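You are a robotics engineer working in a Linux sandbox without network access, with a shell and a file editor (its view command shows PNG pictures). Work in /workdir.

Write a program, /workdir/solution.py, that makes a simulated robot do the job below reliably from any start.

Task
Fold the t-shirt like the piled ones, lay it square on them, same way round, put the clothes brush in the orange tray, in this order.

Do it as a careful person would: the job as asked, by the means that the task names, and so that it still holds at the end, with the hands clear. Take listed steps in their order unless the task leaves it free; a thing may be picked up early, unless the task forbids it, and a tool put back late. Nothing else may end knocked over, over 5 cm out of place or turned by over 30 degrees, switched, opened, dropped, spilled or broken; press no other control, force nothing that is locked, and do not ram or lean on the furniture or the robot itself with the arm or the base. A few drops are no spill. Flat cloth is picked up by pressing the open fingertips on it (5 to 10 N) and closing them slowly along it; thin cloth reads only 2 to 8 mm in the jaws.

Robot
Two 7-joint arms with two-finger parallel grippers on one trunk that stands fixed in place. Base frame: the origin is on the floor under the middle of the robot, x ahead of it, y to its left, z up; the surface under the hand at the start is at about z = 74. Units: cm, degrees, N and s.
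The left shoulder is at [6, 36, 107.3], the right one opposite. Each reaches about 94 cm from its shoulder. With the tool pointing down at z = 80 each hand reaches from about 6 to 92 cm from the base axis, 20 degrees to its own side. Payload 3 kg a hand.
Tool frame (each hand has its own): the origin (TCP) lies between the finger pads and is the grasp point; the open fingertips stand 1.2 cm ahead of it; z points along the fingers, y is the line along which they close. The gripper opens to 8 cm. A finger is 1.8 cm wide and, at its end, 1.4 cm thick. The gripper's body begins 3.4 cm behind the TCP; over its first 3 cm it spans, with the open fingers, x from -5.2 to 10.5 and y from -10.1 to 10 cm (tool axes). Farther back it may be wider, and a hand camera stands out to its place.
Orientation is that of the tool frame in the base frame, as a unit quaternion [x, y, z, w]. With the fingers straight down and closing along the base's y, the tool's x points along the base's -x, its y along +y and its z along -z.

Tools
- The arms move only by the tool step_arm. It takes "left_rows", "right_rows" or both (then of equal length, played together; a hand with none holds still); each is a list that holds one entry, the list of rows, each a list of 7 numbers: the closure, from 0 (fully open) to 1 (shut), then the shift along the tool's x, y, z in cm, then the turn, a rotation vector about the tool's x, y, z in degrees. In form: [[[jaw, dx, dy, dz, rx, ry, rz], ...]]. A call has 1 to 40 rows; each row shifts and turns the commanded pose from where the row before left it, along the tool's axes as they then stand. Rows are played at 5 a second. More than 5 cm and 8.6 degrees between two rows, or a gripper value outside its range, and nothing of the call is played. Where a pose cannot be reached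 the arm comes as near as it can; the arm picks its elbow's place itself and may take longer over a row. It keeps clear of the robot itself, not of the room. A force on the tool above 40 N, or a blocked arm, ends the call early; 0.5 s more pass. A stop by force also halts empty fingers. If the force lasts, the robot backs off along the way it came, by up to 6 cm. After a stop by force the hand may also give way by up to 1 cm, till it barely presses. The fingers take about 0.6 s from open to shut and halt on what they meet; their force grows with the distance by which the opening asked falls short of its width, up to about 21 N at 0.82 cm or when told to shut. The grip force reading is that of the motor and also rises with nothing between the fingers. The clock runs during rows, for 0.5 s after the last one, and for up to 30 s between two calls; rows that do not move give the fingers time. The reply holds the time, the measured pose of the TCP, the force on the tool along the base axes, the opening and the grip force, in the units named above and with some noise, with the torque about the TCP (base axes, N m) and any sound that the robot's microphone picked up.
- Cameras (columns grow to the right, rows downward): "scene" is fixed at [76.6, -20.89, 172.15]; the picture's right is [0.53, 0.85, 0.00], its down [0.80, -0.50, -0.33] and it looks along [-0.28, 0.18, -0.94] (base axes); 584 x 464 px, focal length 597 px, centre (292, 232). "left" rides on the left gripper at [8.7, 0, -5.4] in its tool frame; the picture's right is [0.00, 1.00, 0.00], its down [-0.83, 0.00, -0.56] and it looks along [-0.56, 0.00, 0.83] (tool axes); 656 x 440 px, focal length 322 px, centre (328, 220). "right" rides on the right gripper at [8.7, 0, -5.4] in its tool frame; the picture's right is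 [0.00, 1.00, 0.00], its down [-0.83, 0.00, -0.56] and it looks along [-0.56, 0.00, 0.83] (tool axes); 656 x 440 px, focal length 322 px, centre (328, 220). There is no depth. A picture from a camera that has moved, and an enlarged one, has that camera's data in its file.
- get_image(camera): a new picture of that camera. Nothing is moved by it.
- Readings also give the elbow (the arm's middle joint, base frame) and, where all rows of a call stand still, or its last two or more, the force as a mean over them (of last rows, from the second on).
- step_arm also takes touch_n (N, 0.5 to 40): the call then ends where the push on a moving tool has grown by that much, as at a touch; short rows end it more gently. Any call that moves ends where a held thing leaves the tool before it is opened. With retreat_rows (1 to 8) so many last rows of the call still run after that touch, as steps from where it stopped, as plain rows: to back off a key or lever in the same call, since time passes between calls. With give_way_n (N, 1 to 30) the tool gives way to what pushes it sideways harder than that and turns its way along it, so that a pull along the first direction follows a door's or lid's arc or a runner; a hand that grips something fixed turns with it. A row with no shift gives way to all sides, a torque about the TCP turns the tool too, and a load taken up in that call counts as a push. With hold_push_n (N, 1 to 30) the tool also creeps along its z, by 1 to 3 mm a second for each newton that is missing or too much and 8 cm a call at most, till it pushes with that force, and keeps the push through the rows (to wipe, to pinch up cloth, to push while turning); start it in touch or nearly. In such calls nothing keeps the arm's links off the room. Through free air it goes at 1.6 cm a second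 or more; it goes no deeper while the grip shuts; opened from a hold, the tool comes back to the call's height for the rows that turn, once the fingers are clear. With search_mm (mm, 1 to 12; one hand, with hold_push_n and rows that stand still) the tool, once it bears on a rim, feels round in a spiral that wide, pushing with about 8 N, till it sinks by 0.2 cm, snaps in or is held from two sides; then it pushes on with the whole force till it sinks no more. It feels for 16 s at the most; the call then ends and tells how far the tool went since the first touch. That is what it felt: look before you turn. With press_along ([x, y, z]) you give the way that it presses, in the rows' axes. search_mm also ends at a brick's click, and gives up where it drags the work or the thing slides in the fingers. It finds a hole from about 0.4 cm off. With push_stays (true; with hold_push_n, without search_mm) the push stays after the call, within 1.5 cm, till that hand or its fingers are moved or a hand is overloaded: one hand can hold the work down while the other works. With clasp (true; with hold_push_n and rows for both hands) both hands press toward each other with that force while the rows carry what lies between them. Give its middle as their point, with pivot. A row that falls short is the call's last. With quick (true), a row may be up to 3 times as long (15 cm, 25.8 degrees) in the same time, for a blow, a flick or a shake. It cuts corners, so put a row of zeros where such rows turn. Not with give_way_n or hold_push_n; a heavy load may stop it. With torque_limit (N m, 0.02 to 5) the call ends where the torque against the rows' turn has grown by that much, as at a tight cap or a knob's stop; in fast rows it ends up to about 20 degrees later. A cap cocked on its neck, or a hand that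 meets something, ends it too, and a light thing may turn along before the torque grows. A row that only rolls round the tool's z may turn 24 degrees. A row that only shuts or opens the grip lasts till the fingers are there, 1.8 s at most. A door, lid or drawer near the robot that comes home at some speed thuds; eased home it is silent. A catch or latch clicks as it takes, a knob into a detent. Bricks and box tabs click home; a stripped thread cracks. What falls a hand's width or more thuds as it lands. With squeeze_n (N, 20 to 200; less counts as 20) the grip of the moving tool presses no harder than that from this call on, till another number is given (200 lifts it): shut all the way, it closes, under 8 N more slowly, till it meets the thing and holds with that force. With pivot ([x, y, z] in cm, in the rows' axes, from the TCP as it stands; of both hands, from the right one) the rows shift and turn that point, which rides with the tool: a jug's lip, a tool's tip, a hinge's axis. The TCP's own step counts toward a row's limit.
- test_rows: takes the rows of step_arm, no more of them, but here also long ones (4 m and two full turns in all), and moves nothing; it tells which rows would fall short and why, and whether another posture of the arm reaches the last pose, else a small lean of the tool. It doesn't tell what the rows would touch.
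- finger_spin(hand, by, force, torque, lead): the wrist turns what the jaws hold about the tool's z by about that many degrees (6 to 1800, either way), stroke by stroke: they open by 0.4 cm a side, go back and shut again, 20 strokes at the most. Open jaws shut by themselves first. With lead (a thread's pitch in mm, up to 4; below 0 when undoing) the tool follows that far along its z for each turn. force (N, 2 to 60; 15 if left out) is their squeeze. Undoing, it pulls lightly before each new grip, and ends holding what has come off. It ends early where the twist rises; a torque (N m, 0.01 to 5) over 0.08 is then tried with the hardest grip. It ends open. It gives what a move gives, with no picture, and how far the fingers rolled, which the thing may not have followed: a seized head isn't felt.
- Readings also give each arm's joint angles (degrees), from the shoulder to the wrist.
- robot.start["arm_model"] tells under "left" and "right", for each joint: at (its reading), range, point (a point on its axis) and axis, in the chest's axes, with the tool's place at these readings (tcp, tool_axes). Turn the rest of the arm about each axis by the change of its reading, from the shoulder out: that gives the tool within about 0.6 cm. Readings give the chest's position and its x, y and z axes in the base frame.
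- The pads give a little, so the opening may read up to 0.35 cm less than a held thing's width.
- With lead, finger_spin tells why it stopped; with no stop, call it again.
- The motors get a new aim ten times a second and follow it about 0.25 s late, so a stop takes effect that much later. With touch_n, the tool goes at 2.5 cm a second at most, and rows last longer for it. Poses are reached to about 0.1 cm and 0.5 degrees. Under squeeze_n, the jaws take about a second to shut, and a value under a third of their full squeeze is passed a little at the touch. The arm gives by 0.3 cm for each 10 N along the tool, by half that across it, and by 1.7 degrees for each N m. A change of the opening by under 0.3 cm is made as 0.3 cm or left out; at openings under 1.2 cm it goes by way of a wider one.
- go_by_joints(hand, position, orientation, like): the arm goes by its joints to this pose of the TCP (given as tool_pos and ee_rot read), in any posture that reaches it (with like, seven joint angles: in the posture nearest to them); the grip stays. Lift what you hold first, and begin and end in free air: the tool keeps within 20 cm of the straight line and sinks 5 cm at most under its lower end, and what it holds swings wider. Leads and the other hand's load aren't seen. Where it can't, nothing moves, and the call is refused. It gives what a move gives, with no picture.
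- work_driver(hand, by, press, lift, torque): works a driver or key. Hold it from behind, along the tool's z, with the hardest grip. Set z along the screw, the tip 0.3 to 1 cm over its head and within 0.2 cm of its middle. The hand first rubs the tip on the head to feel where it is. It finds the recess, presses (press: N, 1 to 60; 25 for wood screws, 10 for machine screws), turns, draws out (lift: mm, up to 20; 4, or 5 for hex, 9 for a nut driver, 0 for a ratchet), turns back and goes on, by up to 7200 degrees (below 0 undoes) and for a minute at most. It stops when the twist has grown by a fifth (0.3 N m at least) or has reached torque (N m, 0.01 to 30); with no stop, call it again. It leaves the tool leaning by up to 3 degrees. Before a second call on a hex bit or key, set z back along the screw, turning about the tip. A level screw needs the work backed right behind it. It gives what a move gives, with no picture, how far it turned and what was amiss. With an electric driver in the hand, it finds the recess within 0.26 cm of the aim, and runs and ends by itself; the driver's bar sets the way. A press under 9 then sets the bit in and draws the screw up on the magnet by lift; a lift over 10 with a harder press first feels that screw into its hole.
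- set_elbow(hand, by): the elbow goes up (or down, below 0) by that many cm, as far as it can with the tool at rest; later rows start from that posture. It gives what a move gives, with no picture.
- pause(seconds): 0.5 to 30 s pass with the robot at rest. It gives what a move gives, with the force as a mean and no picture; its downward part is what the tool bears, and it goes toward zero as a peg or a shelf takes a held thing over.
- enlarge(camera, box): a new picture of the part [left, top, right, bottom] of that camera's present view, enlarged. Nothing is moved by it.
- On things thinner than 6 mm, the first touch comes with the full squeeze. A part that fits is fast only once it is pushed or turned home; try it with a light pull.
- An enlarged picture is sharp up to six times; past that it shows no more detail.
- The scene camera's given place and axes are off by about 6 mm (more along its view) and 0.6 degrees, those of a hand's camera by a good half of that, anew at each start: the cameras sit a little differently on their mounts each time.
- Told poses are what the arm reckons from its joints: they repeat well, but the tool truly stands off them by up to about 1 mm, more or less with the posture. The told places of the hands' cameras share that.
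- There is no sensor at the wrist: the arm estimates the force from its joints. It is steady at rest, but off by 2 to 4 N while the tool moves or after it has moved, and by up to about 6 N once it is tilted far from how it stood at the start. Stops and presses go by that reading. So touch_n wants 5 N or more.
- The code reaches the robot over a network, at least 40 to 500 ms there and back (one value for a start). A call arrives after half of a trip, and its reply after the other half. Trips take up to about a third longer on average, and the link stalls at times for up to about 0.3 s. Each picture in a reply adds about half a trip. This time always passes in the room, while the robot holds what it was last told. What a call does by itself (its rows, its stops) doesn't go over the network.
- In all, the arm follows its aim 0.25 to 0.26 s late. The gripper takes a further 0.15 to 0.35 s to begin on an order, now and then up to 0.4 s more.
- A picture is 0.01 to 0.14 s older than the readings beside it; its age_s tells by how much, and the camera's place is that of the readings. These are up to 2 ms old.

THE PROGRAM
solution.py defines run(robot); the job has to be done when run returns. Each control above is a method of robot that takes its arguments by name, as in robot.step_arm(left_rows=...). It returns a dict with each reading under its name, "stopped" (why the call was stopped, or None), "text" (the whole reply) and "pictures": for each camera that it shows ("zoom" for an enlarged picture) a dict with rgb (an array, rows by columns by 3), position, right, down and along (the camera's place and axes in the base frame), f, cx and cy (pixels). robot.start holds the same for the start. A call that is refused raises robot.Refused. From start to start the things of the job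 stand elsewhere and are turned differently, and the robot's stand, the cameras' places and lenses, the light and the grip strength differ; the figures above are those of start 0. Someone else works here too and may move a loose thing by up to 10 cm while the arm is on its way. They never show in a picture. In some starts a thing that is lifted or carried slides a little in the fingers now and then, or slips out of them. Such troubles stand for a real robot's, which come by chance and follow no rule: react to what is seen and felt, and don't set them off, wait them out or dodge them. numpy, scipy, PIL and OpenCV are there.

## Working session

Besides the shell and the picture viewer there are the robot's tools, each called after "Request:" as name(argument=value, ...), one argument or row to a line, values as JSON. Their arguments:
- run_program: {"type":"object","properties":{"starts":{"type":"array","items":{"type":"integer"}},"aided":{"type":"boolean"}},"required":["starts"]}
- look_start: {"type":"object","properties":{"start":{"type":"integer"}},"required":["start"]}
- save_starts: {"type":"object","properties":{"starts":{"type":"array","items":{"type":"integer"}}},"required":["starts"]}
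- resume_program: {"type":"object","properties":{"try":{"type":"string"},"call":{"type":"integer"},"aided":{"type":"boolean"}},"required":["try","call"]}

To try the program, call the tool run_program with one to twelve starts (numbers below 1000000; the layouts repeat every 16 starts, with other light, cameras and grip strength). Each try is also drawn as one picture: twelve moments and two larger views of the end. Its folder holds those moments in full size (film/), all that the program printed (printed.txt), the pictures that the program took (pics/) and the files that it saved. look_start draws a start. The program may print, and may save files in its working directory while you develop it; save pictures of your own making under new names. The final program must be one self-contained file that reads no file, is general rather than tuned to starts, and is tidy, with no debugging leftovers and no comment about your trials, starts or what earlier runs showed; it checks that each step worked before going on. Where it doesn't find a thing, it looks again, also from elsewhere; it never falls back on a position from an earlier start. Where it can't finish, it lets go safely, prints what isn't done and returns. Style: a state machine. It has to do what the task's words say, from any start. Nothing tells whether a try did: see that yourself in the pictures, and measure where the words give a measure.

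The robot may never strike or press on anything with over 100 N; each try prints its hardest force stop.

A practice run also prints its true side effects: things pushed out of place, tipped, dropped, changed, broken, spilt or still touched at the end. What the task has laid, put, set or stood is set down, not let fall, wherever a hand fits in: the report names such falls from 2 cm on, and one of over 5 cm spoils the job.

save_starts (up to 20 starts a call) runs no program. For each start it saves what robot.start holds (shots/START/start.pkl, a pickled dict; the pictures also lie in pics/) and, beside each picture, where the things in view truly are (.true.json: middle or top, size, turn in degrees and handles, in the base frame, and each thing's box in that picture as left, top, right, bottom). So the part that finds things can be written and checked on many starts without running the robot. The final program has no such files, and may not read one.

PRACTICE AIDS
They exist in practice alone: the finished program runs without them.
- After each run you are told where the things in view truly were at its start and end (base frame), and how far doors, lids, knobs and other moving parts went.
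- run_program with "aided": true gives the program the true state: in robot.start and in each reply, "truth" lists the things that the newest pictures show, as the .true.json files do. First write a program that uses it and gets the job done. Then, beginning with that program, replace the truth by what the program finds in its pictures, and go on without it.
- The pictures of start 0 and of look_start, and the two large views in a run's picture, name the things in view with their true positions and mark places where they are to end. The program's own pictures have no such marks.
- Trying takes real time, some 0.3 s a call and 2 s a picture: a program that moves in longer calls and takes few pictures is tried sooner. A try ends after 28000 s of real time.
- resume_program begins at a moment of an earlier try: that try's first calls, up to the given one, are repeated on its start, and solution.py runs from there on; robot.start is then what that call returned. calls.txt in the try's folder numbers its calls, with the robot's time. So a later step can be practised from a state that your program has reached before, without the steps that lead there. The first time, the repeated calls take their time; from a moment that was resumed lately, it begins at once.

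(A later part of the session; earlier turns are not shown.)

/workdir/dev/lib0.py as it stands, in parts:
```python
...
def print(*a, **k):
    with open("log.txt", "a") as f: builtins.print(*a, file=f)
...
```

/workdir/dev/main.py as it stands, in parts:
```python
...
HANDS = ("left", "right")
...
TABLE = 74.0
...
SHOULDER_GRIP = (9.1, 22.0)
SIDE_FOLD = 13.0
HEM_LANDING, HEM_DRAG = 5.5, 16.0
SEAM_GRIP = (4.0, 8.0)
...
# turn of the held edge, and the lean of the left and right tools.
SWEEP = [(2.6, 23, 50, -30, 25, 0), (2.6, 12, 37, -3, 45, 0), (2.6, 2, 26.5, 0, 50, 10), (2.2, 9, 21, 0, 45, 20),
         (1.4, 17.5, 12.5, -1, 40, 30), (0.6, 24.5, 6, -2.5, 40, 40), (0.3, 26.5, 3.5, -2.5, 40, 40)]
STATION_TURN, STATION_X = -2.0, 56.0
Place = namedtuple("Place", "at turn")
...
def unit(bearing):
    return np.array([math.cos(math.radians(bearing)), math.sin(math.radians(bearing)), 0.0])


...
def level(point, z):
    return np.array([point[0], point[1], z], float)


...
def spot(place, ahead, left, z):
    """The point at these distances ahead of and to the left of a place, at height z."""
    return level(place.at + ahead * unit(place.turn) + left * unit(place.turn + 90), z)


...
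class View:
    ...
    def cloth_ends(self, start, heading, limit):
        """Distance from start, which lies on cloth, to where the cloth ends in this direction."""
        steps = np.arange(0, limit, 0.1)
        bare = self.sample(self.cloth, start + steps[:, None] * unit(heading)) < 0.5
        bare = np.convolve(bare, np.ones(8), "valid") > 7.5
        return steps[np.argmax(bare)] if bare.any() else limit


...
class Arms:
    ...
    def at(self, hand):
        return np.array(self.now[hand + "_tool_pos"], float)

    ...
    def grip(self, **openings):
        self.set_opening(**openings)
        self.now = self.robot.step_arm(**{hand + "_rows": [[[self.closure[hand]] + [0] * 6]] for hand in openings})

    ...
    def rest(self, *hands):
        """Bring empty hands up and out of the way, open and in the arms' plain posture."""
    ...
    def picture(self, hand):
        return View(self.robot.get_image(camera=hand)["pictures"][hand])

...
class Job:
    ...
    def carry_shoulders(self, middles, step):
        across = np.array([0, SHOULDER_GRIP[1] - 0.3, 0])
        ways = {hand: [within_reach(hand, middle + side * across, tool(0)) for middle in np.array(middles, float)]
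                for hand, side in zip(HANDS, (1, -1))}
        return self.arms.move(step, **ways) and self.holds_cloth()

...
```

```bash
cd /workdir; sed -n 420,860p dev/main.py
```

```text
    """The state machine. Each state does one step, checks it and returns the state to go on with."""

    def __init__(self, robot):
        self.arms = Arms(robot)
        self.visits = Counter()
        self.undone = ["fold the t-shirt neatly and lay it square on the pile", "put the brush in the tray"]
        self.last_steps = [self.stow_brush]
        self.collar = self.landing = self.half = self.brush = None
        self.tray = self.tray_home = self.pile = self.pile_home = None
        self.laid = False

    def work(self):
        state = self.survey
        while state is not None:
            self.visits[state.__name__] += 1
            try:
                if self.visits[state.__name__] > (14 if "brush" in state.__name__ else 6):
                    raise Trouble("too many attempts")
                state = state()
            except (Trouble, self.arms.robot.Refused) as trouble:
                print(f"Trouble in {state.__name__}: {trouble}")
                self.let_go()
                state = self.wind_up()
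        print("Not done: " + "; ".join(self.undone) if self.undone else "The job is done.")

    def owe(self, task, state):
        """Note something that has to be put right before the end."""
        self.undone.append(task)
        self.last_steps.append(state)

    def done(self, task):
        self.undone.remove(task)
        return self.wind_up()

    def wind_up(self):
        return self.last_steps.pop() if self.last_steps else None

    def let_go(self):
        """Set down whatever is held, open the fingers and take the hands clear."""
        arms = self.arms
        holding = [hand for hand in HANDS if arms.closure[hand] == 1]
        if holding:
            floor = PILE_TOP + 2.5 if any(self.over_pile(arms.at(hand)) for hand in holding) else TABLE + 2.4
            drop = [0, 0, min(floor - min(arms.at(hand)[2] for hand in holding), 0)]
            arms.move(3, touch=8, **{hand: [(arms.at(hand) + drop, arms.turn(hand))] for hand in holding})
            arms.grip(**dict.fromkeys(holding, 6))
        arms.rest(*HANDS)

    def over_pile(self, point):
        return self.pile is not None and apart(point, self.pile.at) < 26

    # -- looking round, and making room

    def survey(self):
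        arms = self.arms
        arms.rest(*HANDS)
        self.collar = self.locate_collar(np.array([35.0, -30.0, TABLE]))
        edge = find_table_edge(arms.picture("right"), self.collar)
        self.locate_tray()
        self.landing = Place(np.array([max(edge - 0.3, 28), min(self.tray.at[1] - 0.5, 10.5), 0]), 0.0)
        return self.clear_brush

    def locate_collar(self, around):
        return self.arms.search("right", "t-shirt's collar", lambda view: find_collar(view, around, 22), around)

    def locate_tray(self):
        around = [56, 20] if self.tray is None else self.tray.at
        self.tray = self.arms.search("left", "tray", find_tray, level(around, TABLE))

    def locate_brush(self):
        around = [48, 20] if self.brush is None else self.brush.at
        self.brush = self.arms.search("left", "brush", find_brush, level(around, TABLE))

    def clear_brush(self):
        """The shirt is folded where the brush lies, so the brush waits beside the tray."""
        parking = Place(level([max(self.tray.at[0] + 4, self.landing.at[0] + 43), self.tray.at[1] + 18], 0), 90.0)
        self.locate_brush()
        if apart(self.brush.at, parking.at) < 4:
            return self.clear_tray
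        self.carry_brush(parking, TABLE, via=level([min(self.brush.at[0], self.tray.at[0] - 14), parking.at[1]], 0))
        return self.clear_brush

    def clear_tray(self):
        """The shirt folded in half needs more room than there is in front of the tray."""
        self.locate_tray()
        lacking = self.landing.at[0] + 45 - self.tray.at[0]
        if lacking < 1:
            self.arms.rest("left")
            return self.grip_shoulders
        if self.tray_home is None:
            self.tray_home = self.tray
            self.owe("put the tray back", self.return_tray)
        self.slide_tray(lacking)
        return self.clear_tray

    def return_tray(self):
        self.locate_tray()
        miss = self.tray_home.at[0] - self.tray.at[0]
        if abs(miss) < 1.5:
            return self.done("put the tray back")
        self.slide_tray(miss)
        return self.return_tray

    def slide_tray(self, distance):
        """Slide the tray away from the robot (or toward it, below 0) with the fingertips inside it."""
        arms, tray = self.arms, Place(self.tray.at, wrap(self.tray.turn + 90, 180))
        way = math.copysign(1, distance)
        wall = way * (TRAY_SIZE[1] / 2 - 1.3)

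        def pose(ahead, height):
            return within_reach("left", spot(tray, ahead, 0, TABLE + height), tool(tray.turn))

        arms.set_opening(left=8)
        arms.must_move(left=[pose(0, 20), pose(0, 6)])
        if arms.move(2, touch=9, left=[pose(0, 3.1)]):
            arms.move(1.2, left=[pose(wall + distance, 3.1), pose(wall + distance - 2 * way, 3.3)])
        arms.rise("left")

    # -- the brush

    def carry_brush(self, goal, floor, via=None):
        """Set the brush down at the goal. From too near for the left arm, the right one brings it part way."""
        arms, hand = self.arms, "left"
        if arm_span("left", level(self.brush.at, TABLE + 2.2), tool(0)) < SPAN_MIN:
            hand, floor, via = "right", TABLE, None
            goal = Place(level([44, self.brush.at[1]], 0), self.brush.turn)
            arms.rest("left")
            arms.move(left=[(REST["left"] + [0, 26, 4], tool(0))])
        if self.pick_brush(hand):
            self.set_down_brush(hand, goal, floor, via)
        arms.grip(**{hand: 5.8})
        arms.rise(hand)
        if hand == "right":
            arms.rest("right")

    def pick_brush(self, hand):
        arms = self.arms
        arms.set_opening(**{hand: 6.8})
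        for _ in range(4):
            middle = bearing_of(self.brush.at - SHOULDER[hand]) + (-15 if hand == "left" else 0)
            turn = tool(middle + wrap(self.brush.turn - middle, 180))
            arms.must_move(**{hand: [within_reach(hand, level(self.brush.at, z), turn) for z in (98, TABLE + 12)]})
            seen = find_brush(arms.picture(hand))
            if seen is None:
                return False
            still = apart(seen.at, self.brush.at) < 1.5 and abs(wrap(seen.turn - self.brush.turn, 180)) < 6
            self.brush = seen
            if still:
                break
        if hand == "left" and arm_span(hand, level(self.brush.at, TABLE + 2.2), turn) < SPAN_MIN - 1:
            return False
        arms.move(**{hand: [within_reach(hand, level(self.brush.at, TABLE + 6), turn)]})
        if not arms.move(2, touch=9, **{hand: [within_reach(hand, level(self.brush.at, TABLE + 2.2), turn)]}):
            return False
        arms.grip(**{hand: 0})
        return self.holds_brush(hand)

    def holds_brush(self, hand):
        return abs(self.arms.width(hand) - BRUSH_SIZE[1]) < 0.6

    def set_down_brush(self, hand, goal, floor, via):
        """Carry the brush low, see how it sits in the fingers, and lower it until it stands."""
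        arms = self.arms
        grip_height, start = arms.at(hand)[2] - TABLE, arms.at(hand)
        yaw = bearing_of(arms.turn(hand).apply([-1, 0, 0]))
        spin = wrap(goal.turn - yaw, 180)
        corners = np.array([start, *([] if via is None else [via]), goal.at])[:, :2] @ [1, 1j]
        run_up = np.r_[0, np.cumsum(np.abs(np.diff(corners)))]
        shares = np.linspace(0, 1, 2 + int(run_up[-1] / 3.4))
        points = [np.array([p.real, p.imag, 0]) for p in np.interp(shares * run_up[-1], run_up, corners)]
        near = [abs(point[0] - self.tray.at[0]) < 12 and abs(point[1] - self.tray.at[1]) < 15.5 for point in points]
        lifts = [4.6 if any(near[max(k - 1, 0):k + 2]) else 1.5 for k in range(len(points))]
        way = [within_reach(hand, level(point, TABLE + grip_height + lift), tool(yaw + spin * min(2 * share, 1)))
               for point, lift, share in zip(points, lifts, shares)]
        if arms.move(3.5, **{hand: way}) and self.holds_brush(hand):
            held = find_brush(arms.picture(hand), TABLE + lifts[-1])
            slid = 0 if held is None else np.clip((held.at - goal.at) @ unit(goal.turn), -4, 4)
            if abs(slid) > 1:
                arms.shift(**{hand: [-slid * unit(goal.turn)]})
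        if self.holds_brush(hand):
            down = level(arms.at(hand), floor + grip_height - 0.15), arms.turn(hand)
            arms.move(1, touch=7, **{hand: [down]})
        self.brush = Place(level(arms.at(hand), 0), goal.turn)

    def stow_brush(self):
        self.locate_tray()
        self.locate_brush()
        self.carry_brush(self.tray, TABLE + 0.4)
        return self.check_brush

    def check_brush(self):
        view = self.arms.look("left", level(self.tray.at, TABLE), height=36)
        tray, brush = find_tray(view), find_brush(view, TABLE + 0.4)
        if tray is None or brush is None:
            return self.stow_brush
        ends = [spot(brush, end * BRUSH_SIZE[0] / 2, 0, 0) - tray.at for end in (1, -1)]
        if any(abs(end @ unit(tray.turn + 90 * k)) > TRAY_SIZE[k] / 2 for end in ends for k in (0, 1)):
            return self.stow_brush
        self.arms.rest("left")
        return self.done("put the brush in the tray")

    # -- folding the shirt in half

    def grip_shoulders(self):
        arms = self.arms
        self.collar = self.locate_collar(level(self.collar.at + [4, 0, 0], TABLE))
        depth, across = SHOULDER_GRIP
        poses = {hand: within_reach(hand, spot(self.collar, depth, side * across, TABLE + 1.7),
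                                    tool(self.collar.turn - side * 25))
                 for hand, side in zip(HANDS, (1, -1))}
        arms.set_opening(left=4.8, right=4.8)
        arms.must_move(**{hand: [(level(point, TABLE + 14), turn)] for hand, (point, turn) in poses.items()})
        for hand, (point, _) in poses.items():
            view = arms.picture(hand)
            seam = view.cloth_ends(level(point + 2 * unit(self.collar.turn), TABLE + 0.25), self.collar.turn + 180, 10)
            if abs(seam - (2 + depth - SEAM[-1, 0])) > 1.5:
                return self.start_over
        arms.lower(**poses)
        arms.pinch(dict.fromkeys(HANDS, np.zeros(3)), hold_push_n=7)
        return self.fold_in_half if self.holds_cloth() else self.start_over

    def holds_cloth(self):
        return all(0.15 < self.arms.width(hand) < 2.2 for hand in HANDS)

    def start_over(self):
        self.let_go()
        return self.grip_shoulders

    def carry_shoulders(self, middles, step):
        across = np.array([0, SHOULDER_GRIP[1] - 0.3, 0])
        ways = {hand: [within_reach(hand, middle + side * across, tool(0)) for middle in np.array(middles, float)]
                for hand, side in zip(HANDS, (1, -1))}
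        return self.arms.move(step, **ways) and self.holds_cloth()

    def fold_in_half(self):
        """Lift the shirt till it hangs, lay it down hem first going outward, and bring the shoulders back over it."""
        arms = self.arms
        x0, y0, _ = (arms.at("left") + arms.at("right")) / 2
        x, y, _ = self.landing.at
        depth = SHOULDER_GRIP[0]
        hanging = TABLE + SHIRT_LENGTH - depth + 0.5
        upright = TABLE + FOLDED_LENGTH - depth + 3.7
        hem, fold = x + HEM_LANDING, x + FOLDED_LENGTH + 0.3
        lift = [(x0 + 1, y0, 90), (max(x0 + 3, 44), y0 + 0.27 * (y - y0), 115), (46, y0 + 0.62 * (y - y0), hanging + 2),
                (hem + 3, y, hanging + 5), (hem - 8, y, hanging + 5)]
        lay = [(hem - 6, y, hanging + 1), (hem + 3, y, hanging - 4), (hem + HEM_DRAG, y, hanging - 7.5),
               (fold + 2, y, upright), (fold, y, upright - 3), (fold - 9, y, upright - 10),
               (x + depth + 2, y, TABLE + 7), (x + depth - 2, y, TABLE + 3)]
        if not self.carry_shoulders(lift, 4):
            return self.start_over
        arms.robot.pause(seconds=0.6)
        if not self.carry_shoulders(lay, 3):
            return self.start_over
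        arms.grip(left=4, right=4)
        arms.rest(*HANDS)
        return self.check_half_fold

    def locate_half_fold(self):
        self.half = self.arms.search("left", "half-folded t-shirt", lambda view: find_half_fold(view, self.landing.at),
                                     spot(self.landing, 18, -7, TABLE))

    def check_half_fold(self):
        self.locate_half_fold()
        if abs(self.half.length - FOLDED_LENGTH) < 6:
            return self.fetch_pile
        self.collar = self.landing
        return self.start_over

    # -- moving the pile

    def locate_pile(self, around, within, **options):
        around = level(around, PILE_TOP)
        yaw = bearing_of(around - SHOULDER["right"])
        self.pile = self.arms.search("right", "pile", lambda view: find_pile(view, around, within, **options),
                                     around, yaw)

    def push_pile(self, toward, distance, swing):
        """Push the lowest shirt with the open fingertips, along an arc that leaves square to a side or an end.

        `toward` is the direction in the pile's own frame and `swing` the turn that the pile is to make on the way.
        """
        arms = self.arms
        lean, step = (32, 1.25) if self.laid or toward == -90 else (15, 2.0)
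        depth = (FOLDED_WIDTH if toward % 180 else PILE_LENGTH) / 2
        swing = np.clip(swing, -1.4 * distance, 1.4 * distance)
        lever = np.clip(-400 * math.radians(swing) / distance, -7, 7)
        start = Place(self.pile.at, self.pile.turn + toward)

        def along_arc(share):
            return Place(start.at + share * distance * unit(start.turn + share * swing / 2), start.turn + share * swing)

        def contact(share, gap=0.0, height=0.0):
            place = along_arc(share)
            yaw = place.turn + (180 if toward == -90 else 0)
            nearer = math.copysign(1, (SHOULDER["right"] - place.at) @ unit(place.turn + 90))
            choices = [(by, lever) for by in range(lean, -9, -1)]
            choices += [(-8, lever + nearer * k) for k in range(1, 9) if toward % 180]
            for by, left in choices:
                cos, sin = math.cos(math.radians(by)), math.sin(math.radians(by))
                point = spot(place, -depth - gap - 0.9 * cos - 1.2 * max(sin, 0), left, TABLE + 0.5 + 1.2 * cos + 0.9 * abs(sin))
                turn = tool(yaw, by, place.turn)
                if arm_span("right", point, turn) < SPAN_MAX + 1.8:
                    break
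            return point + [0, 0, height], turn

        arms.rise("right")
        arms.must_move(right=[(arms.at("right"), tool(start.turn / 2 if toward == 180 else 0)),
                              contact(0, 1.8, 20), contact(0, 1.8, 7)])
        if arms.move(2, touch=12, right=[contact(0, 1.8)]):
            way = [contact(share) for share in np.linspace(0, 1, 9)]
            for _ in range(4):
                way = [pose for pose in way if (pose[0] - arms.at("right")) @ unit(start.turn + swing / 2) > 0]
                if not way or arms.move(step, right=way):
                    break
            if self.pile_home is None:
                self.pile_home = self.pile
                self.owe("put the pile back", self.return_pile)
            self.pile = Place(along_arc(1).at, self.pile.turn + swing)
        away = -unit(start.turn + swing)
        arms.shift(1, right=[2 * away + [0, 0, 1.5]])
        arms.shift(right=[2 * away + [0, 0, 13]])
        arms.rest("right")

    def fetch_pile(self):
        """Slide the pile to where both arms reach over it, just clear of the shirt's sleeve."""
        if self.pile is None:
            self.locate_pile([54, -76], 20)
        else:
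            self.locate_pile(self.pile.at, 22)
        x, y, _ = self.pile.at
        sideways, swing = self.landing.at[1] - 45.5 - y, STATION_TURN - self.pile.turn
        if sideways > 2:
            inward = 2 * math.degrees(math.atan2(x - 61, sideways)) - self.pile.turn
            self.push_pile(90, sideways, np.clip(inward, STATION_TURN, 11) - self.pile.turn)
        elif x > STATION_X:
            self.push_pile(180, x - STATION_X + 2.5, swing)
        elif sideways < -3.5 or abs(swing) > 7:
            self.push_pile(-90, 12 - sideways, swing / 2)
        else:
            self.arms.rest("right")
            return self.grip_side
        return self.fetch_pile

    def return_pile(self):
        self.locate_pile(self.pile.at, 22, top=PILE_TOP + 1.2, least=0.4)
        miss, swing = self.pile_home.at - self.pile.at, self.pile_home.turn - self.pile.turn
        ahead, left = miss @ unit(self.pile.turn + swing / 2), miss @ unit(self.pile.turn + swing / 2 + 90)
        slack = 1.5 + 0.4 * self.visits["return_pile"]
        if abs(left) > slack:
            self.push_pile(math.copysign(90, left), abs(left), swing)
        elif abs(ahead) > slack:
            self.push_pile(0 if ahead > 0 else 180, abs(ahead), 0)
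        else:
            self.arms.rest("right")
            return self.done("put the pile back")
        return self.return_pile

    # -- turning the sides under, on the pile

    def grip_side(self):
        """Pinch through all layers at both ends of the right side's fold line."""
        arms = self.arms
        self.locate_half_fold()
        line = bearing_of(self.half.fold_end - self.half.seam_end)
        inward = line + 38
        goal = level(self.half.seam_end + SEAM_GRIP[0] * unit(line), TABLE + 0.4)
        view = arms.picture("left")
        edge = max(view.cloth_ends(goal + a * unit(inward + 90), inward + 180, 9) for a in (-0.9, 0, 0.9))
        drift = np.clip(edge + 0.7 - SEAM_GRIP[1] / 2, 1, 4) * unit(inward)
        poses = {"left": (level(self.half.fold_end - FOLD_GRIP[0] * unit(line), TABLE + 1.2), tool(line - 245, 3, line + 205)),
                 "right": (level(goal - drift, TABLE + 1.25), tool(inward - 90, 3, inward))}
        arms.set_opening(left=FOLD_GRIP[1], right=SEAM_GRIP[1])
        arms.must_move(left=[(np.array([55, 25, 105]), tool(-90)), (np.array([64, 15, 100]), tool(-235)),
                             (level(poses["left"][0], 88), poses["left"][1])],
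                       right=[(np.array([46, -32, 104]), tool(-20)), (np.array([45, -25, 100]), tool(-45)),
                              (level(poses["right"][0], 88), poses["right"][1])])
        arms.lower(**poses)
        arms.pinch({"left": np.zeros(3), "right": drift})
        if self.holds_cloth():
            return self.lay_on_pile
        self.let_go()
        return self.grip_side

    def lay_on_pile(self):
        """Lift the shirt, turn it round, and sweep it to and fro so that both sides end up underneath."""
        arms, pile = self.arms, self.pile
        middle = (arms.at("left") + arms.at("right")) / 2
        half = apart(arms.at("left"), arms.at("right")) / 2 + STRETCH
        line = bearing_of(arms.at("right") - arms.at("left")) % 360
        along = apart(middle, self.half.fold_end) - self.half.length / 2

        def carry(stations, step):
            ways = {hand: [] for hand in HANDS}
            for point, heading, *leans in stations:
                for hand, end, yaw, lean in zip(HANDS, (heading + 180, heading), (-65, 122), leans):
                    turn = leaning(end + 180, SPREAD) * tool(heading + yaw, lean, heading - 90)
                    ways[hand].append(within_reach(hand, np.asarray(point) + half * unit(end), turn))
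            if not (arms.move(step, **ways) and self.holds_cloth()):
                raise Trouble("the t-shirt could not be carried to the pile")

        sweep = [(spot(pile, along + ahead, across - FOLDED_WIDTH / 2, PILE_TOP + z), pile.turn + turn, *leans)
                 for ahead, across, z, turn, *leans in SWEEP]
        carry([(level(middle, 80), line, 0, 0), (level(middle + [2, 4, 0], 92), 190, 0, 0), ((53, 5, 104), 205, 0, 0),
               ((55, 5, 122), 235, 0, 0), ((57, 3, 133), 270, 0, 0)], 3.5)
        arms.robot.pause(seconds=0.6)
        carry([((56, -8, 133), 300, 10, 0)] + sweep[:3], 3)
        carry(sweep[3:], 2.5)
        arms.grip(left=3.5, right=3.5)
        self.laid = True
        back = {hand: arms.turn(hand).apply([0, 0, -6]) for hand in HANDS}
        arms.shift(1.5, **{hand: [back[hand], back[hand] + [0, 0, 6]] for hand in HANDS})
        arms.rest(*HANDS)
        return self.pat_flat

    def pat_flat(self):
        """Press the folds flat along both sides and the folded end."""
        arms, turn = self.arms, tool(self.pile.turn + 90)
        arms.set_opening(right=5.6)
        pats = [(11, 11), (0, 11), (-11, 11), (-12, 4), (-12, -4), (-11, -11), (0, -11), (11, -11)]
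        for along, across in pats:
            above = spot(self.pile, along, across, PILE_TOP + 7.5), turn
            arms.move(4, right=[above, (level(above[0], PILE_TOP + 2.3), turn), (level(above[0], PILE_TOP + 2.2), turn), above])
        return self.check_fold

    def check_fold(self):
        view = self.arms.look("right", level(self.pile.at, PILE_TOP), yaw=self.pile.turn)
        due = spot(self.pile, -4.9, 0, PILE_TOP + 1.5)
        mark = find_print(view, due)
        print("check", round(overhang(view, self.pile), 1), None if mark is None else (mark - due)[:2].round(1))
        if overhang(view, self.pile) < 2.5 and mark is not None and apart(mark, due) < 2.5:
            return self.done("fold the t-shirt neatly and lay it square on the pile")
        return self.wind_up()


def run(robot):
    Job(robot).work()
```

```bash
cd /workdir; cat dev/tail.py; echo ------; cat dev/build.py; echo ------; cat dev/x.py; echo -----; cat dev/v.py; echo -----; cat dev/tab.py; echo; echo ----; cat dev/summ.py; echo ----; cat dev/endview.py
```

```text
# ======== dev hooks
import pickle, time, builtins
T0 = time.time()
def log(*a):
    with open("log.txt", "a") as f: builtins.print(f"({time.time()-T0:.0f})", *a, file=f)
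class Spy:
    def __init__(self, robot):
        self.r, self.start, self.Refused, self.n, self.state, self.calls = robot, robot.start, robot.Refused, 0, "", 0
    def __getattr__(self, name):
        def call(**kw):
            r = getattr(self.r, name)(**kw); self.calls += 1
            if name == "get_image":
                self.n += 1; d = dict(r["pictures"][kw["camera"]]); d["truth"] = r.get("truth")
                pickle.dump(d, open(f"snap_{self.n:02d}_{self.state}_{kw['camera']}.pkl", "wb"))
            elif "left_tool_pos" in r:
                log(self.calls, name[:4], r["time_s"], *[f"{h[0]}:{[round(v,1) for v in r[h+'_tool_pos']]} F={r[h+'_force'][2]} w={r[h+'_grip_width']} j={[round(a) for a in r[h+'_joint angles']]}".replace(", ", ",") for h in HANDS])
                if r["stopped"]: log("   STOP", r["stopped"][:110])
                for l in r["text"].split("\n"):
                    if "out of reach" in l: log("   SHORT", l[:150])
            return r
        return call
def hook(name):
    f = getattr(Job, name)
    def g(self):
        spy = self.arms.robot; spy.state = name; log("==", name, "after call", spy.calls)
        if name in BEFORE: BEFORE[name](self)
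        spy.state = name
        if name == STOP_AT: self.let_go(); self.undone = ["dev stop"]; return None
        return f(self)
    g.__name__ = name; setattr(Job, name, g)
def endshot(self, name, side=True):
    arms = self.arms; arms.robot.state = name
    arms.look("right", level(self.pile.at, PILE_TOP), yaw=self.pile.turn)
    if side:
        arms.robot.state = name + "side"
        arms.move(left=[(spot(self.pile, 0, 42, 100), tool(self.pile.turn - 90, 20)), (spot(self.pile, 0, 36, 90), tool(self.pile.turn - 90, 35))]); arms.picture("left"); arms.rest("left")
def backshot(self):
    if self.laid and self.visits["return_tray"] == 1:
        self.arms.robot.state = "back"; self.arms.look("right", level(self.pile.at, PILE_TOP), yaw=bearing_of(self.pile.at - SHOULDER["right"])); self.arms.rest("right")
        log("final", self.pile.at[:2].round(1).tolist(), round(self.pile.turn, 1), "home", self.pile_home.at[:2].round(1).tolist(), round(self.pile_home.turn, 1))
BEFORE = {"return_tray": backshot, "pat_flat": lambda self: endshot(self, "laid", False), "check_fold": lambda self: endshot(self, "end"),
          "lay_on_pile": lambda self: log("half", round(self.half.length, 1), "pile", self.pile.at[:2].round(1).tolist(), round(self.pile.turn, 1))}
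STOP_AT = None
for n in "survey clear_brush clear_tray return_tray grip_shoulders start_over fold_in_half check_half_fold fetch_pile grip_side lay_on_pile pat_flat check_fold return_pile stow_brush check_brush".split(): hook(n)
_push = Job.push_pile
def push_logged(self, *a):
    log("push from", self.pile.at[:2].round(1).tolist(), round(self.pile.turn, 1), np.round(a, 1).tolist()); _push(self, *a)
Job.push_pile = push_logged
def which(robot):
    p = robot.start["pictures"]["scene"]["position"]
    return min(CAMS, key=lambda k: np.linalg.norm(np.array(CAMS[k]) - p))
def variant(k): pass
def run(robot):
    variant(list(CAMS).index(which(robot)))
    Job(Spy(robot)).work()
------
import sys,pickle,os
starts=[int(x) for x in sys.argv[1].split(',')]
T={s:[round(float(v),2) for v in pickle.load(open(f'/workdir/shots/{s}/start.pkl','rb'))['pictures']['scene']['position']] for s in starts if os.path.exists(f'/workdir/shots/{s}/start.pkl')} or {0:[0,0,0]}
src=open('/workdir/dev/main.py').read()+open('/workdir/dev/tail.py').read()+f'CAMS = {T}\n'+''.join(open(f).read() for f in sys.argv[2:])
open('/workdir/solution.py','w').write(src); compile(src,'s','exec'); print('built',list(T))
------
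def neck(arms, cam):
    r = arms.robot.r.get_image(camera=cam)
    t = [t for t in r.get("truth") or [] if t["name"] == "purple t-shirt"]
    return (t[0]["neck"], t[0]["centre"], t[0]["top_z"]) if t else None
-----
def run(robot):
    arms = Arms(Spy(robot)); arms.robot.state = "push"
    P = arms.at("right"); y = P[1]
    for lean, z, yaw, step, dy in ((32, 75.55, 90, 1.25, 20), (32, 75.55, 90, 1.25, 12), (32, 75.55, 90, 1.25, 12), (32, 75.55, 90, 1.25, 12)):
        q = tool(yaw, lean, -90)
        arms.move(right=[(np.array([P[0], y, z]), q)], step=0.5); y -= dy
        arms.move(right=[(np.array([P[0], y, z]), q)], step=step); r = arms.now; print(r["right_tool_pos"], r["right_force"], r["stopped"]); y = r["right_tool_pos"][1]
-----
from viz import *
import main as M, re
def pr(view, around):
    c=M.find_print(view,around)
    if c is None: return None,0
    x, y = np.meshgrid(c[0]+np.arange(-9, 9, 0.1), c[1]+np.arange(-9, 9, 0.1))
    g=view.footprint(view.light[...,1],x,y,[around[2]]); w=np.clip(g-np.median(g)-0.2,0,0.3)*(np.hypot(x-c[0],y-c[1])<8.8)
    best=max(np.arange(-15,15,0.5),key=lambda a:(np.histogram(((x-c[0])*np.cos(np.radians(a))+(y-c[1])*np.sin(np.radians(a))).ravel(),np.arange(-12,12,.4),weights=w.ravel())[0]**2).sum())
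    return c,best
for r in sys.argv[1].split(','):
  for d in sorted(glob.glob(f'/workdir/runs/{int(r):03d}_*'),key=lambda d:int(d.split('start')[-1])):
    L=open(d+'/log.txt').read(); m=re.findall(r'half (\S+) pile \[(\S+), (\S+)\] (\S+)',L)
    f=sorted(glob.glob(d+'/snap_*_end_right.pkl'))
    if not m or not f: continue
    Lh,px,py,pt=map(float,m[-1]); pile=M.Place(np.array([px,py,0]),pt)
    lines=L.split('\n'); k=max(i for i,l in enumerate(lines) if '== lay_on_pile' in l)
    P=lambda l:[np.array(eval(x)) for x in re.findall(r'[lr]:(\[[^]]*\])',l)]
    b=[l for l in lines[:k] if ' l:[' in l]; l1,r1=P(b[-1]); l0,r0=P(b[-2]); w=re.findall(r'w=(\S+)',[l for l in lines[k:] if ' l:[' in l][0])
    g=load(sorted(glob.glob(d+'/snap_*grip_side_left.pkl'))[-1]); t=[t for t in g['truth'] if t['name']=='purple t-shirt'][0]
    c0,a0=pr(M.View(g),np.array([t['neck'][0]+20,10,74.9])); cx=c0[0]-22.5
    e=load(f[-1]); due=M.spot(pile,-4.9,0,81.4); c,a=pr(M.View(e),due); te=[t for t in e['truth'] if t['name']=='purple t-shirt'][0]
    rel=lambda p:np.array([(np.array(p)-pile.at)@M.unit(pt),(np.array(p)-pile.at)@M.unit(pt+90)]).round(1)
    v=M.View(e); ex=lambda sd:[11+v.cloth_ends(M.spot(pile,al,sd*11,81.3),pt+sd*90,10) for al in np.arange(-15,13.1,1)]
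    le,ri=ex(1),ex(-1); fo=[12+v.cloth_ends(M.spot(pile,-12,ac,81.3),pt+180,12) for ac in range(-12,13)]; co=[12+v.cloth_ends(M.spot(pile,12,ac,80.3),pt,12) for ac in range(-13,14)]
    F=lambda *a:'/'.join(f'{x:.1f}' for x in a)
    print(d[14:].replace('start','').ljust(7),'L',Lh,'hem',F(*[t['own_corners'][i][0]-cx for i in (0,1)]),'dr',F(np.linalg.norm((r1-r0)[:2])),'| print',F(*(rel(c)+[4.9,0])),'tilt',F(a-pt),'neck',F(*rel(te['neck'])),'mid',F(rel(te['centre'])[0]),'top',te['top_z'],'| le',F(np.median(le),max(le)),'ri',F(np.median(ri),max(ri)),'fo',F(np.median(fo),max(fo)),'co',F(max(co)))

----
import sys,glob,re
for d in sorted(glob.glob(f'/workdir/runs/{int(sys.argv[1]):03d}_*'),key=lambda d:int(d.split('start')[-1])):
    print(d.split('/')[-1]); st='';prev=''
    for l in open(d+'/log.txt'):
        l=l.split(') ',1)[1].rstrip()
        if l.startswith('=='): st=l.split()[1]; 
        if l.startswith(('push','half','final','note')) and ('-v' in sys.argv or not l.startswith('push')): print('  ',l)
        if 'STOP' in l and ('-v' in sys.argv or 'brush' not in st) or 'SHORT' in l: print('  ',st,prev.split()[0],l.strip()[:100])
        if l[0].isdigit(): prev=l
----
import sys
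from viz import *
def endview(d,name='end',s=9):
    p=load(sorted(glob.glob(d+f'/snap_*_{name}_right.pkl'))[-1])
    b=[t for t in p['truth'] if t['name'].startswith('folded')]
    import re
    m=re.findall(r'half \S+ pile \[(\S+), (\S+)\] (\S+)',open(d+'/log.txt').read()) if name!='back' else re.findall(r'final \[(\S+), (\S+)\] (\S+)',open(d+'/log.txt').read())
    C=np.array(b[0]['centre'] if b else [float(m[-1][0]),float(m[-1][1]),0]); t=np.radians(b[0]['yaw']+90 if b else float(m[-1][2]))
    xr=(C[0]-24,C[0]+24); yr=(C[1]-20,C[1]+20)
    im=ortho(p,81.5,xr,yr,s,grid=False)
    im=np.clip(im.astype(float)*(150/np.median(im[im.shape[0]//3:2*im.shape[0]//3,im.shape[1]//3:2*im.shape[1]//3,2])),0,255).astype(np.uint8)
    a=np.array([np.cos(t),np.sin(t)]); m=np.array([-a[1],a[0]])
    P=[C[:2]+i*18.6*a+j*14.3*m for i,j in ((1,1),(1,-1),(-1,-1),(-1,1))]
    cv2.polylines(im,[np.array([[(yr[1]-y)*s,(xr[1]-x)*s] for x,y in P],np.int32)],True,(0,255,0),1)
    sh=([t for t in p['truth'] if t['name'].startswith('purple')]+[dict(top_z=0,centre=[0,0,0])])[0]
    cv2.putText(im,f"{d.split('/')[-1]} top {sh['top_z']} mid {sh['centre'][2]}",(4,14),0,.45,(255,0,0),1)
    f=sorted(glob.glob(d+f'/snap_*_{name}side_left.pkl'))
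    if f:
        q=load(f[-1]); w=im.shape[1]; us=np.linspace(-24,24,w); zs=np.arange(89,73,-48/w)
        U,Z=np.meshgrid(us,zs); Pw=np.dstack([C[0]+13*m[0]-U*a[0],C[1]+13*m[1]-U*a[1],Z])
        uv=(proj(q,Pw)-.5).astype(np.float32); sd=cv2.remap(q['rgb'],uv[...,0],uv[...,1],cv2.INTER_CUBIC)
        sd=(255*(sd/255.)**0.7).astype(np.uint8)
        im=np.vstack([im,sd])
    return im
if __name__=='__main__':
    name=sys.argv[3] if len(sys.argv)>3 else 'end'
    ds=[d for r in sys.argv[1].split(',') for d in sorted(glob.glob(f'/workdir/runs/{int(r):03d}_*'),key=lambda d:int(d.split('start')[-1]))]
    cols=int(sys.argv[2])
    save('a',tile([endview(d,n,min(13,1300/cols/40)) for d in ds for n in name.split(',') if glob.glob(d+f'/snap_*_{n}_right.pkl')],cols))
```

```bash
cd /workdir/dev; python3 tab.py 53; ls; ls ../runs | tail -30; cat viz.py
```

```text
053_0   L 34.9 hem 3.2/5.6 dr 4.1 | print -2.1/0.3 tilt -5.6 neck 13.6/-1.6 mid -3.3 top 83.7 | le 15.9/16.5 ri 14.1/14.5 fo 19.4/21.0 co 16.7
053_1   L 36.7 hem 6.8/5.1 dr 1.1 | print 2.0/1.7 tilt -0.2 neck 16.8/1.8 mid -1.6 top 85.0 | le 15.0/15.6 ri 15.4/15.8 fo 17.5/17.6 co 19.0
053_2   L 36.6 hem 7.8/7.0 dr 1.7 | print 1.6/0.7 tilt 1.1 neck 17.1/1.8 mid -2.4 top 84.1 | le 14.6/14.9 ri 14.9/15.0 fo 17.6/18.5 co 18.8
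053_3   L 35.6 hem 7.4/5.7 dr 2.4 | print 0.3/-0.1 tilt -1.0 neck 16.0/-0.5 mid -1.8 top 84.2 | le 15.6/16.1 ri 14.6/14.8 fo 17.9/18.3 co 17.0
053_4   L 36.8 hem 6.8/8.2 dr 2.1 | print 2.0/-0.7 tilt -3.4 neck 17.2/-1.4 mid -2.2 top 84.2 | le 15.2/15.8 ri 15.2/15.3 fo 17.5/17.6 co 18.7
053_5   L 36.2 hem 5.4/3.6 dr 1.6 | print 0.6/-0.2 tilt 0.4 neck 15.5/0.7 mid -3.2 top 84.0 | le 14.1/14.9 ri 15.1/15.2 fo 18.0/18.6 co 17.4
053_7   L 37.0 hem 6.6/6.5 dr 1.4 | print 1.6/0.9 tilt 0.9 neck 17.1/0.6 mid -2.6 top 84.1 | le 14.6/15.2 ri 14.8/15.1 fo 18.0/18.4 co 18.6
053_8   L 37.3 hem 8.4/8.1 dr 1.1 | print 3.7/0.4 tilt 1.9 neck 18.3/2.1 mid -0.9 top 84.2 | le 14.3/15.0 ri 13.1/13.2 fo 17.5/17.6 co 19.8
053_11  L 36.3 hem 6.3/8.3 dr 1.6 | print 1.0/1.2 tilt -0.1 neck 15.9/0.8 mid -2.7 top 84.2 | le 15.1/15.8 ri 15.2/15.3 fo 17.7/18.7 co 17.8
053_12  L 37.2 hem 7.3/7.9 dr 1.9 | print 0.7/-1.2 tilt -0.6 neck 16.5/-0.1 mid -3.3 top 84.3 | le 14.8/15.4 ri 14.4/14.9 fo 18.8/19.4 co 18.3
053_13  L 37.4 hem 7.9/6.9 dr 1.3 | print 3.3/0.6 tilt 0.3 neck 17.5/2.1 mid -1.8 top 84.5 | le 15.4/15.8 ri 15.2/15.8 fo 17.5/18.0 co 19.0
053_14  L 37.6 hem 8.4/10.6 dr 1.9 | print 0.7/0.5 tilt -6.4 neck 16.2/-0.8 mid -6.8 top 84.3 | le 14.9/15.5 ri 14.8/14.9 fo 20.8/21.2 co 17.6
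btest.py
build.py
cmp.py
e1.py
e10.py
e11.py
e12.py
e13.py
e14.py
e15.py
e16.py
e17.py
e18.py
e19.py
e2.py
e20.py
e21.py
e22.py
e23.py
e24.py
e25.py
e26.py
e27.py
e28.py
e29.py
e3.py
e30.py
e31.py
e32.py
e4.py
e5.py
e6.py
e7.py
e8.py
e9.py
endview.py
htest.py
lib0.py
main.py
main_v1.py
main_v2.py
main_v3.py
ptest.py
sheet.py
summ.py
tab.py
tail.py
v.py
viz.py
vtest.py
x.py
046_start8
046_start9
047_start0
047_start1
047_start12
047_start13
047_start2
047_start3
047_start5
047_start7
048_start7
049_start7
050_start7
051_start7
052_start7
053_start0
053_start1
053_start11
053_start12
053_start13
053_start14
053_start2
053_start3
053_start4
053_start5
053_start7
053_start8
054_start8
055_start8
056_start8
import pickle, glob, sys, json, numpy as np, cv2
def load(p):
    if p.endswith('.pkl'): return pickle.load(open(p,'rb'))
    d=json.load(open(p[:-4]+'.json')); d={k:(np.array(v) if isinstance(v,list) else v) for k,v in d.items()}
    d['rgb']=cv2.imread(p)[:,:,::-1].copy(); return d
def proj(pic,P):
    d=np.asarray(P,float)-pic['position']
    z=d@pic['along']; z=np.where(z>1e-3,z,1e-3)
    return np.stack([pic['cx']+pic['f']*(d@pic['right'])/z, pic['cy']+pic['f']*(d@pic['down'])/z],-1)
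def ortho(pic,z,xr,yr,s=6,grid=True):
    # picture up = +x, picture left = +y
    xs=np.arange(xr[1],xr[0],-1/s); ys=np.arange(yr[1],yr[0],-1/s)
    X,Y=np.meshgrid(xs,ys,indexing='ij')
    uv=(proj(pic,np.stack([X,Y,np.full_like(X,z)],-1))-0.5).astype(np.float32)
    im=cv2.remap(pic['rgb'],uv[...,0],uv[...,1],cv2.INTER_CUBIC)
    if grid:
        o=im.copy()
        for x in range(int(np.ceil(xr[0]/10))*10,int(xr[1])+1,10):
            r=int(round((xr[1]-x)*s)); cv2.line(o,(0,r),(im.shape[1],r),(0,255,255),1)
        for y in range(int(np.ceil(yr[0]/10))*10,int(yr[1])+1,10):
            c=int(round((yr[1]-y)*s)); cv2.line(o,(c,0),(c,im.shape[0]),(0,255,255),1)
        im=cv2.addWeighted(im,.75,o,.25,0)
        for x in range(int(np.ceil(xr[0]/10))*10,int(xr[1])+1,10): cv2.putText(im,str(x),(0,int((xr[1]-x)*s)+4),0,.38,(255,0,0),1)
        for y in range(int(np.ceil(yr[0]/10))*10,int(yr[1])+1,10): cv2.putText(im,str(y),(int((yr[1]-y)*s)-10,10),0,.38,(255,0,0),1)
    return im
def save(n,im): cv2.imwrite('/workdir/tmp/'+n+'.png',np.ascontiguousarray(im[:,:,::-1]))
def tile(ims,cols,w=None,labels=None):
    if w: ims=[cv2.resize(i,(w,int(i.shape[0]*w/i.shape[1])),interpolation=cv2.INTER_AREA) for i in ims]
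    H=max(i.shape[0] for i in ims); W=max(i.shape[1] for i in ims)
    rows=(len(ims)+cols-1)//cols
    out=np.zeros((rows*H,cols*W,3),np.uint8)
    for k,i in enumerate(ims):
        r,c=divmod(k,cols); out[r*H:r*H+i.shape[0],c*W:c*W+i.shape[1]]=i
        if labels: cv2.putText(out,str(labels[k]),(c*W+18,r*H+28),0,.55,(255,255,0),2)
    return out
```

```bash
cd /workdir; cp dev/main.py dev/main_v4.py; python3 - <<'E'
s=open('dev/main.py').read()
def rep(a,b):
    global s
    assert s.count(a)==1,(s.count(a),a); s=s.replace(a,b)
# 1 push height
rep("""                point = spot(place, -depth - gap - 0.9 * cos - 1.2 * max(sin, 0), left, TABLE + 0.5 + 1.2 * cos + 0.9 * abs(sin))
""","""                point = spot(place, -depth - gap - 0.9 * cos - 1.2 * max(sin, 0), left, TABLE + (1.55 if by > 22 else 1.85))
""")
# 2 closed-loop hem
rep("HEM_LANDING, HEM_DRAG = 5.5, 16.0","HEM_LANDING, HEM_DRAG, HEM_DEPTH = 5.5, 16.0, 6.5")
rep("""               (fold + 2, y, upright), (fold, y, upright - 3), (fold - 9, y, upright - 10),
               (x + depth + 2, y, TABLE + 7), (x + depth - 2, y, TABLE + 3)]
""","""               (fold + 2, y, upright), (fold, y, upright - 3), (fold - 9, y, upright - 10), (x + depth + 2, y, TABLE + 7)]
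""")
rep("""        if not self.carry_shoulders(lay, 3):
            return self.start_over
        arms.grip(left=4, right=4)
        arms.rest(*HANDS)
        return self.check_half_fold
""","""        return self.meet_hem if self.carry_shoulders(lay, 3) else self.start_over

    def meet_hem(self):
        \"\"\"See where the hem came to lie, and set the shoulders down to match it.\"\"\"
        arms, hems = self.arms, []
        for hand, side in zip(HANDS, (1, -1)):
            start = level(arms.at(hand) + [2, -2 * side, 0], TABLE + 0.25)
            hems.append(start[0] - arms.picture(hand).cloth_ends(start, 180, 14))
        x, y, _ = self.landing.at
        print("hems", np.round(hems - x, 1))
        x += np.clip(np.mean(hems) - HEM_DEPTH - x, -2.5, 2.5)
        self.landing = Place(np.array([x, y, 0]), 0.0)
        self.carry_shoulders([(x + SHOULDER_GRIP[0] - 2, y, TABLE + 3)], 3)
        arms.grip(left=4, right=4)
        arms.rest(*HANDS)
        return self.check_half_fold
""")
# 3 seam pinch
rep("""        drift = np.clip(edge + 0.7 - SEAM_GRIP[1] / 2, 1, 4) * unit(inward)
""","""        print("edge", round(edge, 1))
        goal -= np.clip(edge - 4.8, -1, 1) * unit(inward)
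        drift = 1.5 * unit(inward)
""")
# 4 sweep
rep("""SWEEP = [(2.6, 23, 50, -30, 25, 0), (2.6, 12, 37, -3, 45, 0), (2.6, 2, 26.5, 0, 50, 10), (2.2, 9, 21, 0, 45, 20),
         (1.4, 17.5, 12.5, -1, 40, 30), (0.6, 24.5, 6, -2.5, 40, 40), (0.3, 26.5, 3.5, -2.5, 40, 40)]""",
"""SWEEP = [(1.6, 23, 50, -30, 25, 0), (1.6, 13.7, 37, -3, 45, 0), (1.6, 3.4, 26.5, 0, 50, 10), (1.2, 9.5, 21, 0, 45, 20),
         (0.4, 17.3, 12.5, -1, 40, 30), (-0.4, 23.8, 6, -2.5, 40, 40), (-0.7, 25.7, 3.5, -2.5, 40, 40)]""")
open('dev/main.py','w').write(s)
t=open('dev/tail.py').read().replace("fold_in_half check_half_fold","fold_in_half meet_hem check_half_fold"); open('dev/tail.py','w').write(t)
E
echo 'STOP_AT = None' > dev/v.py; python3 dev/build.py 0,1,2,3,4,5,6,7,8,9,10,11,12,13,14,15 dev/v.py
```

```text
built [0, 1, 2, 3, 4, 5, 6, 7, 8, 9, 10, 11, 12, 13, 14, 15]
```

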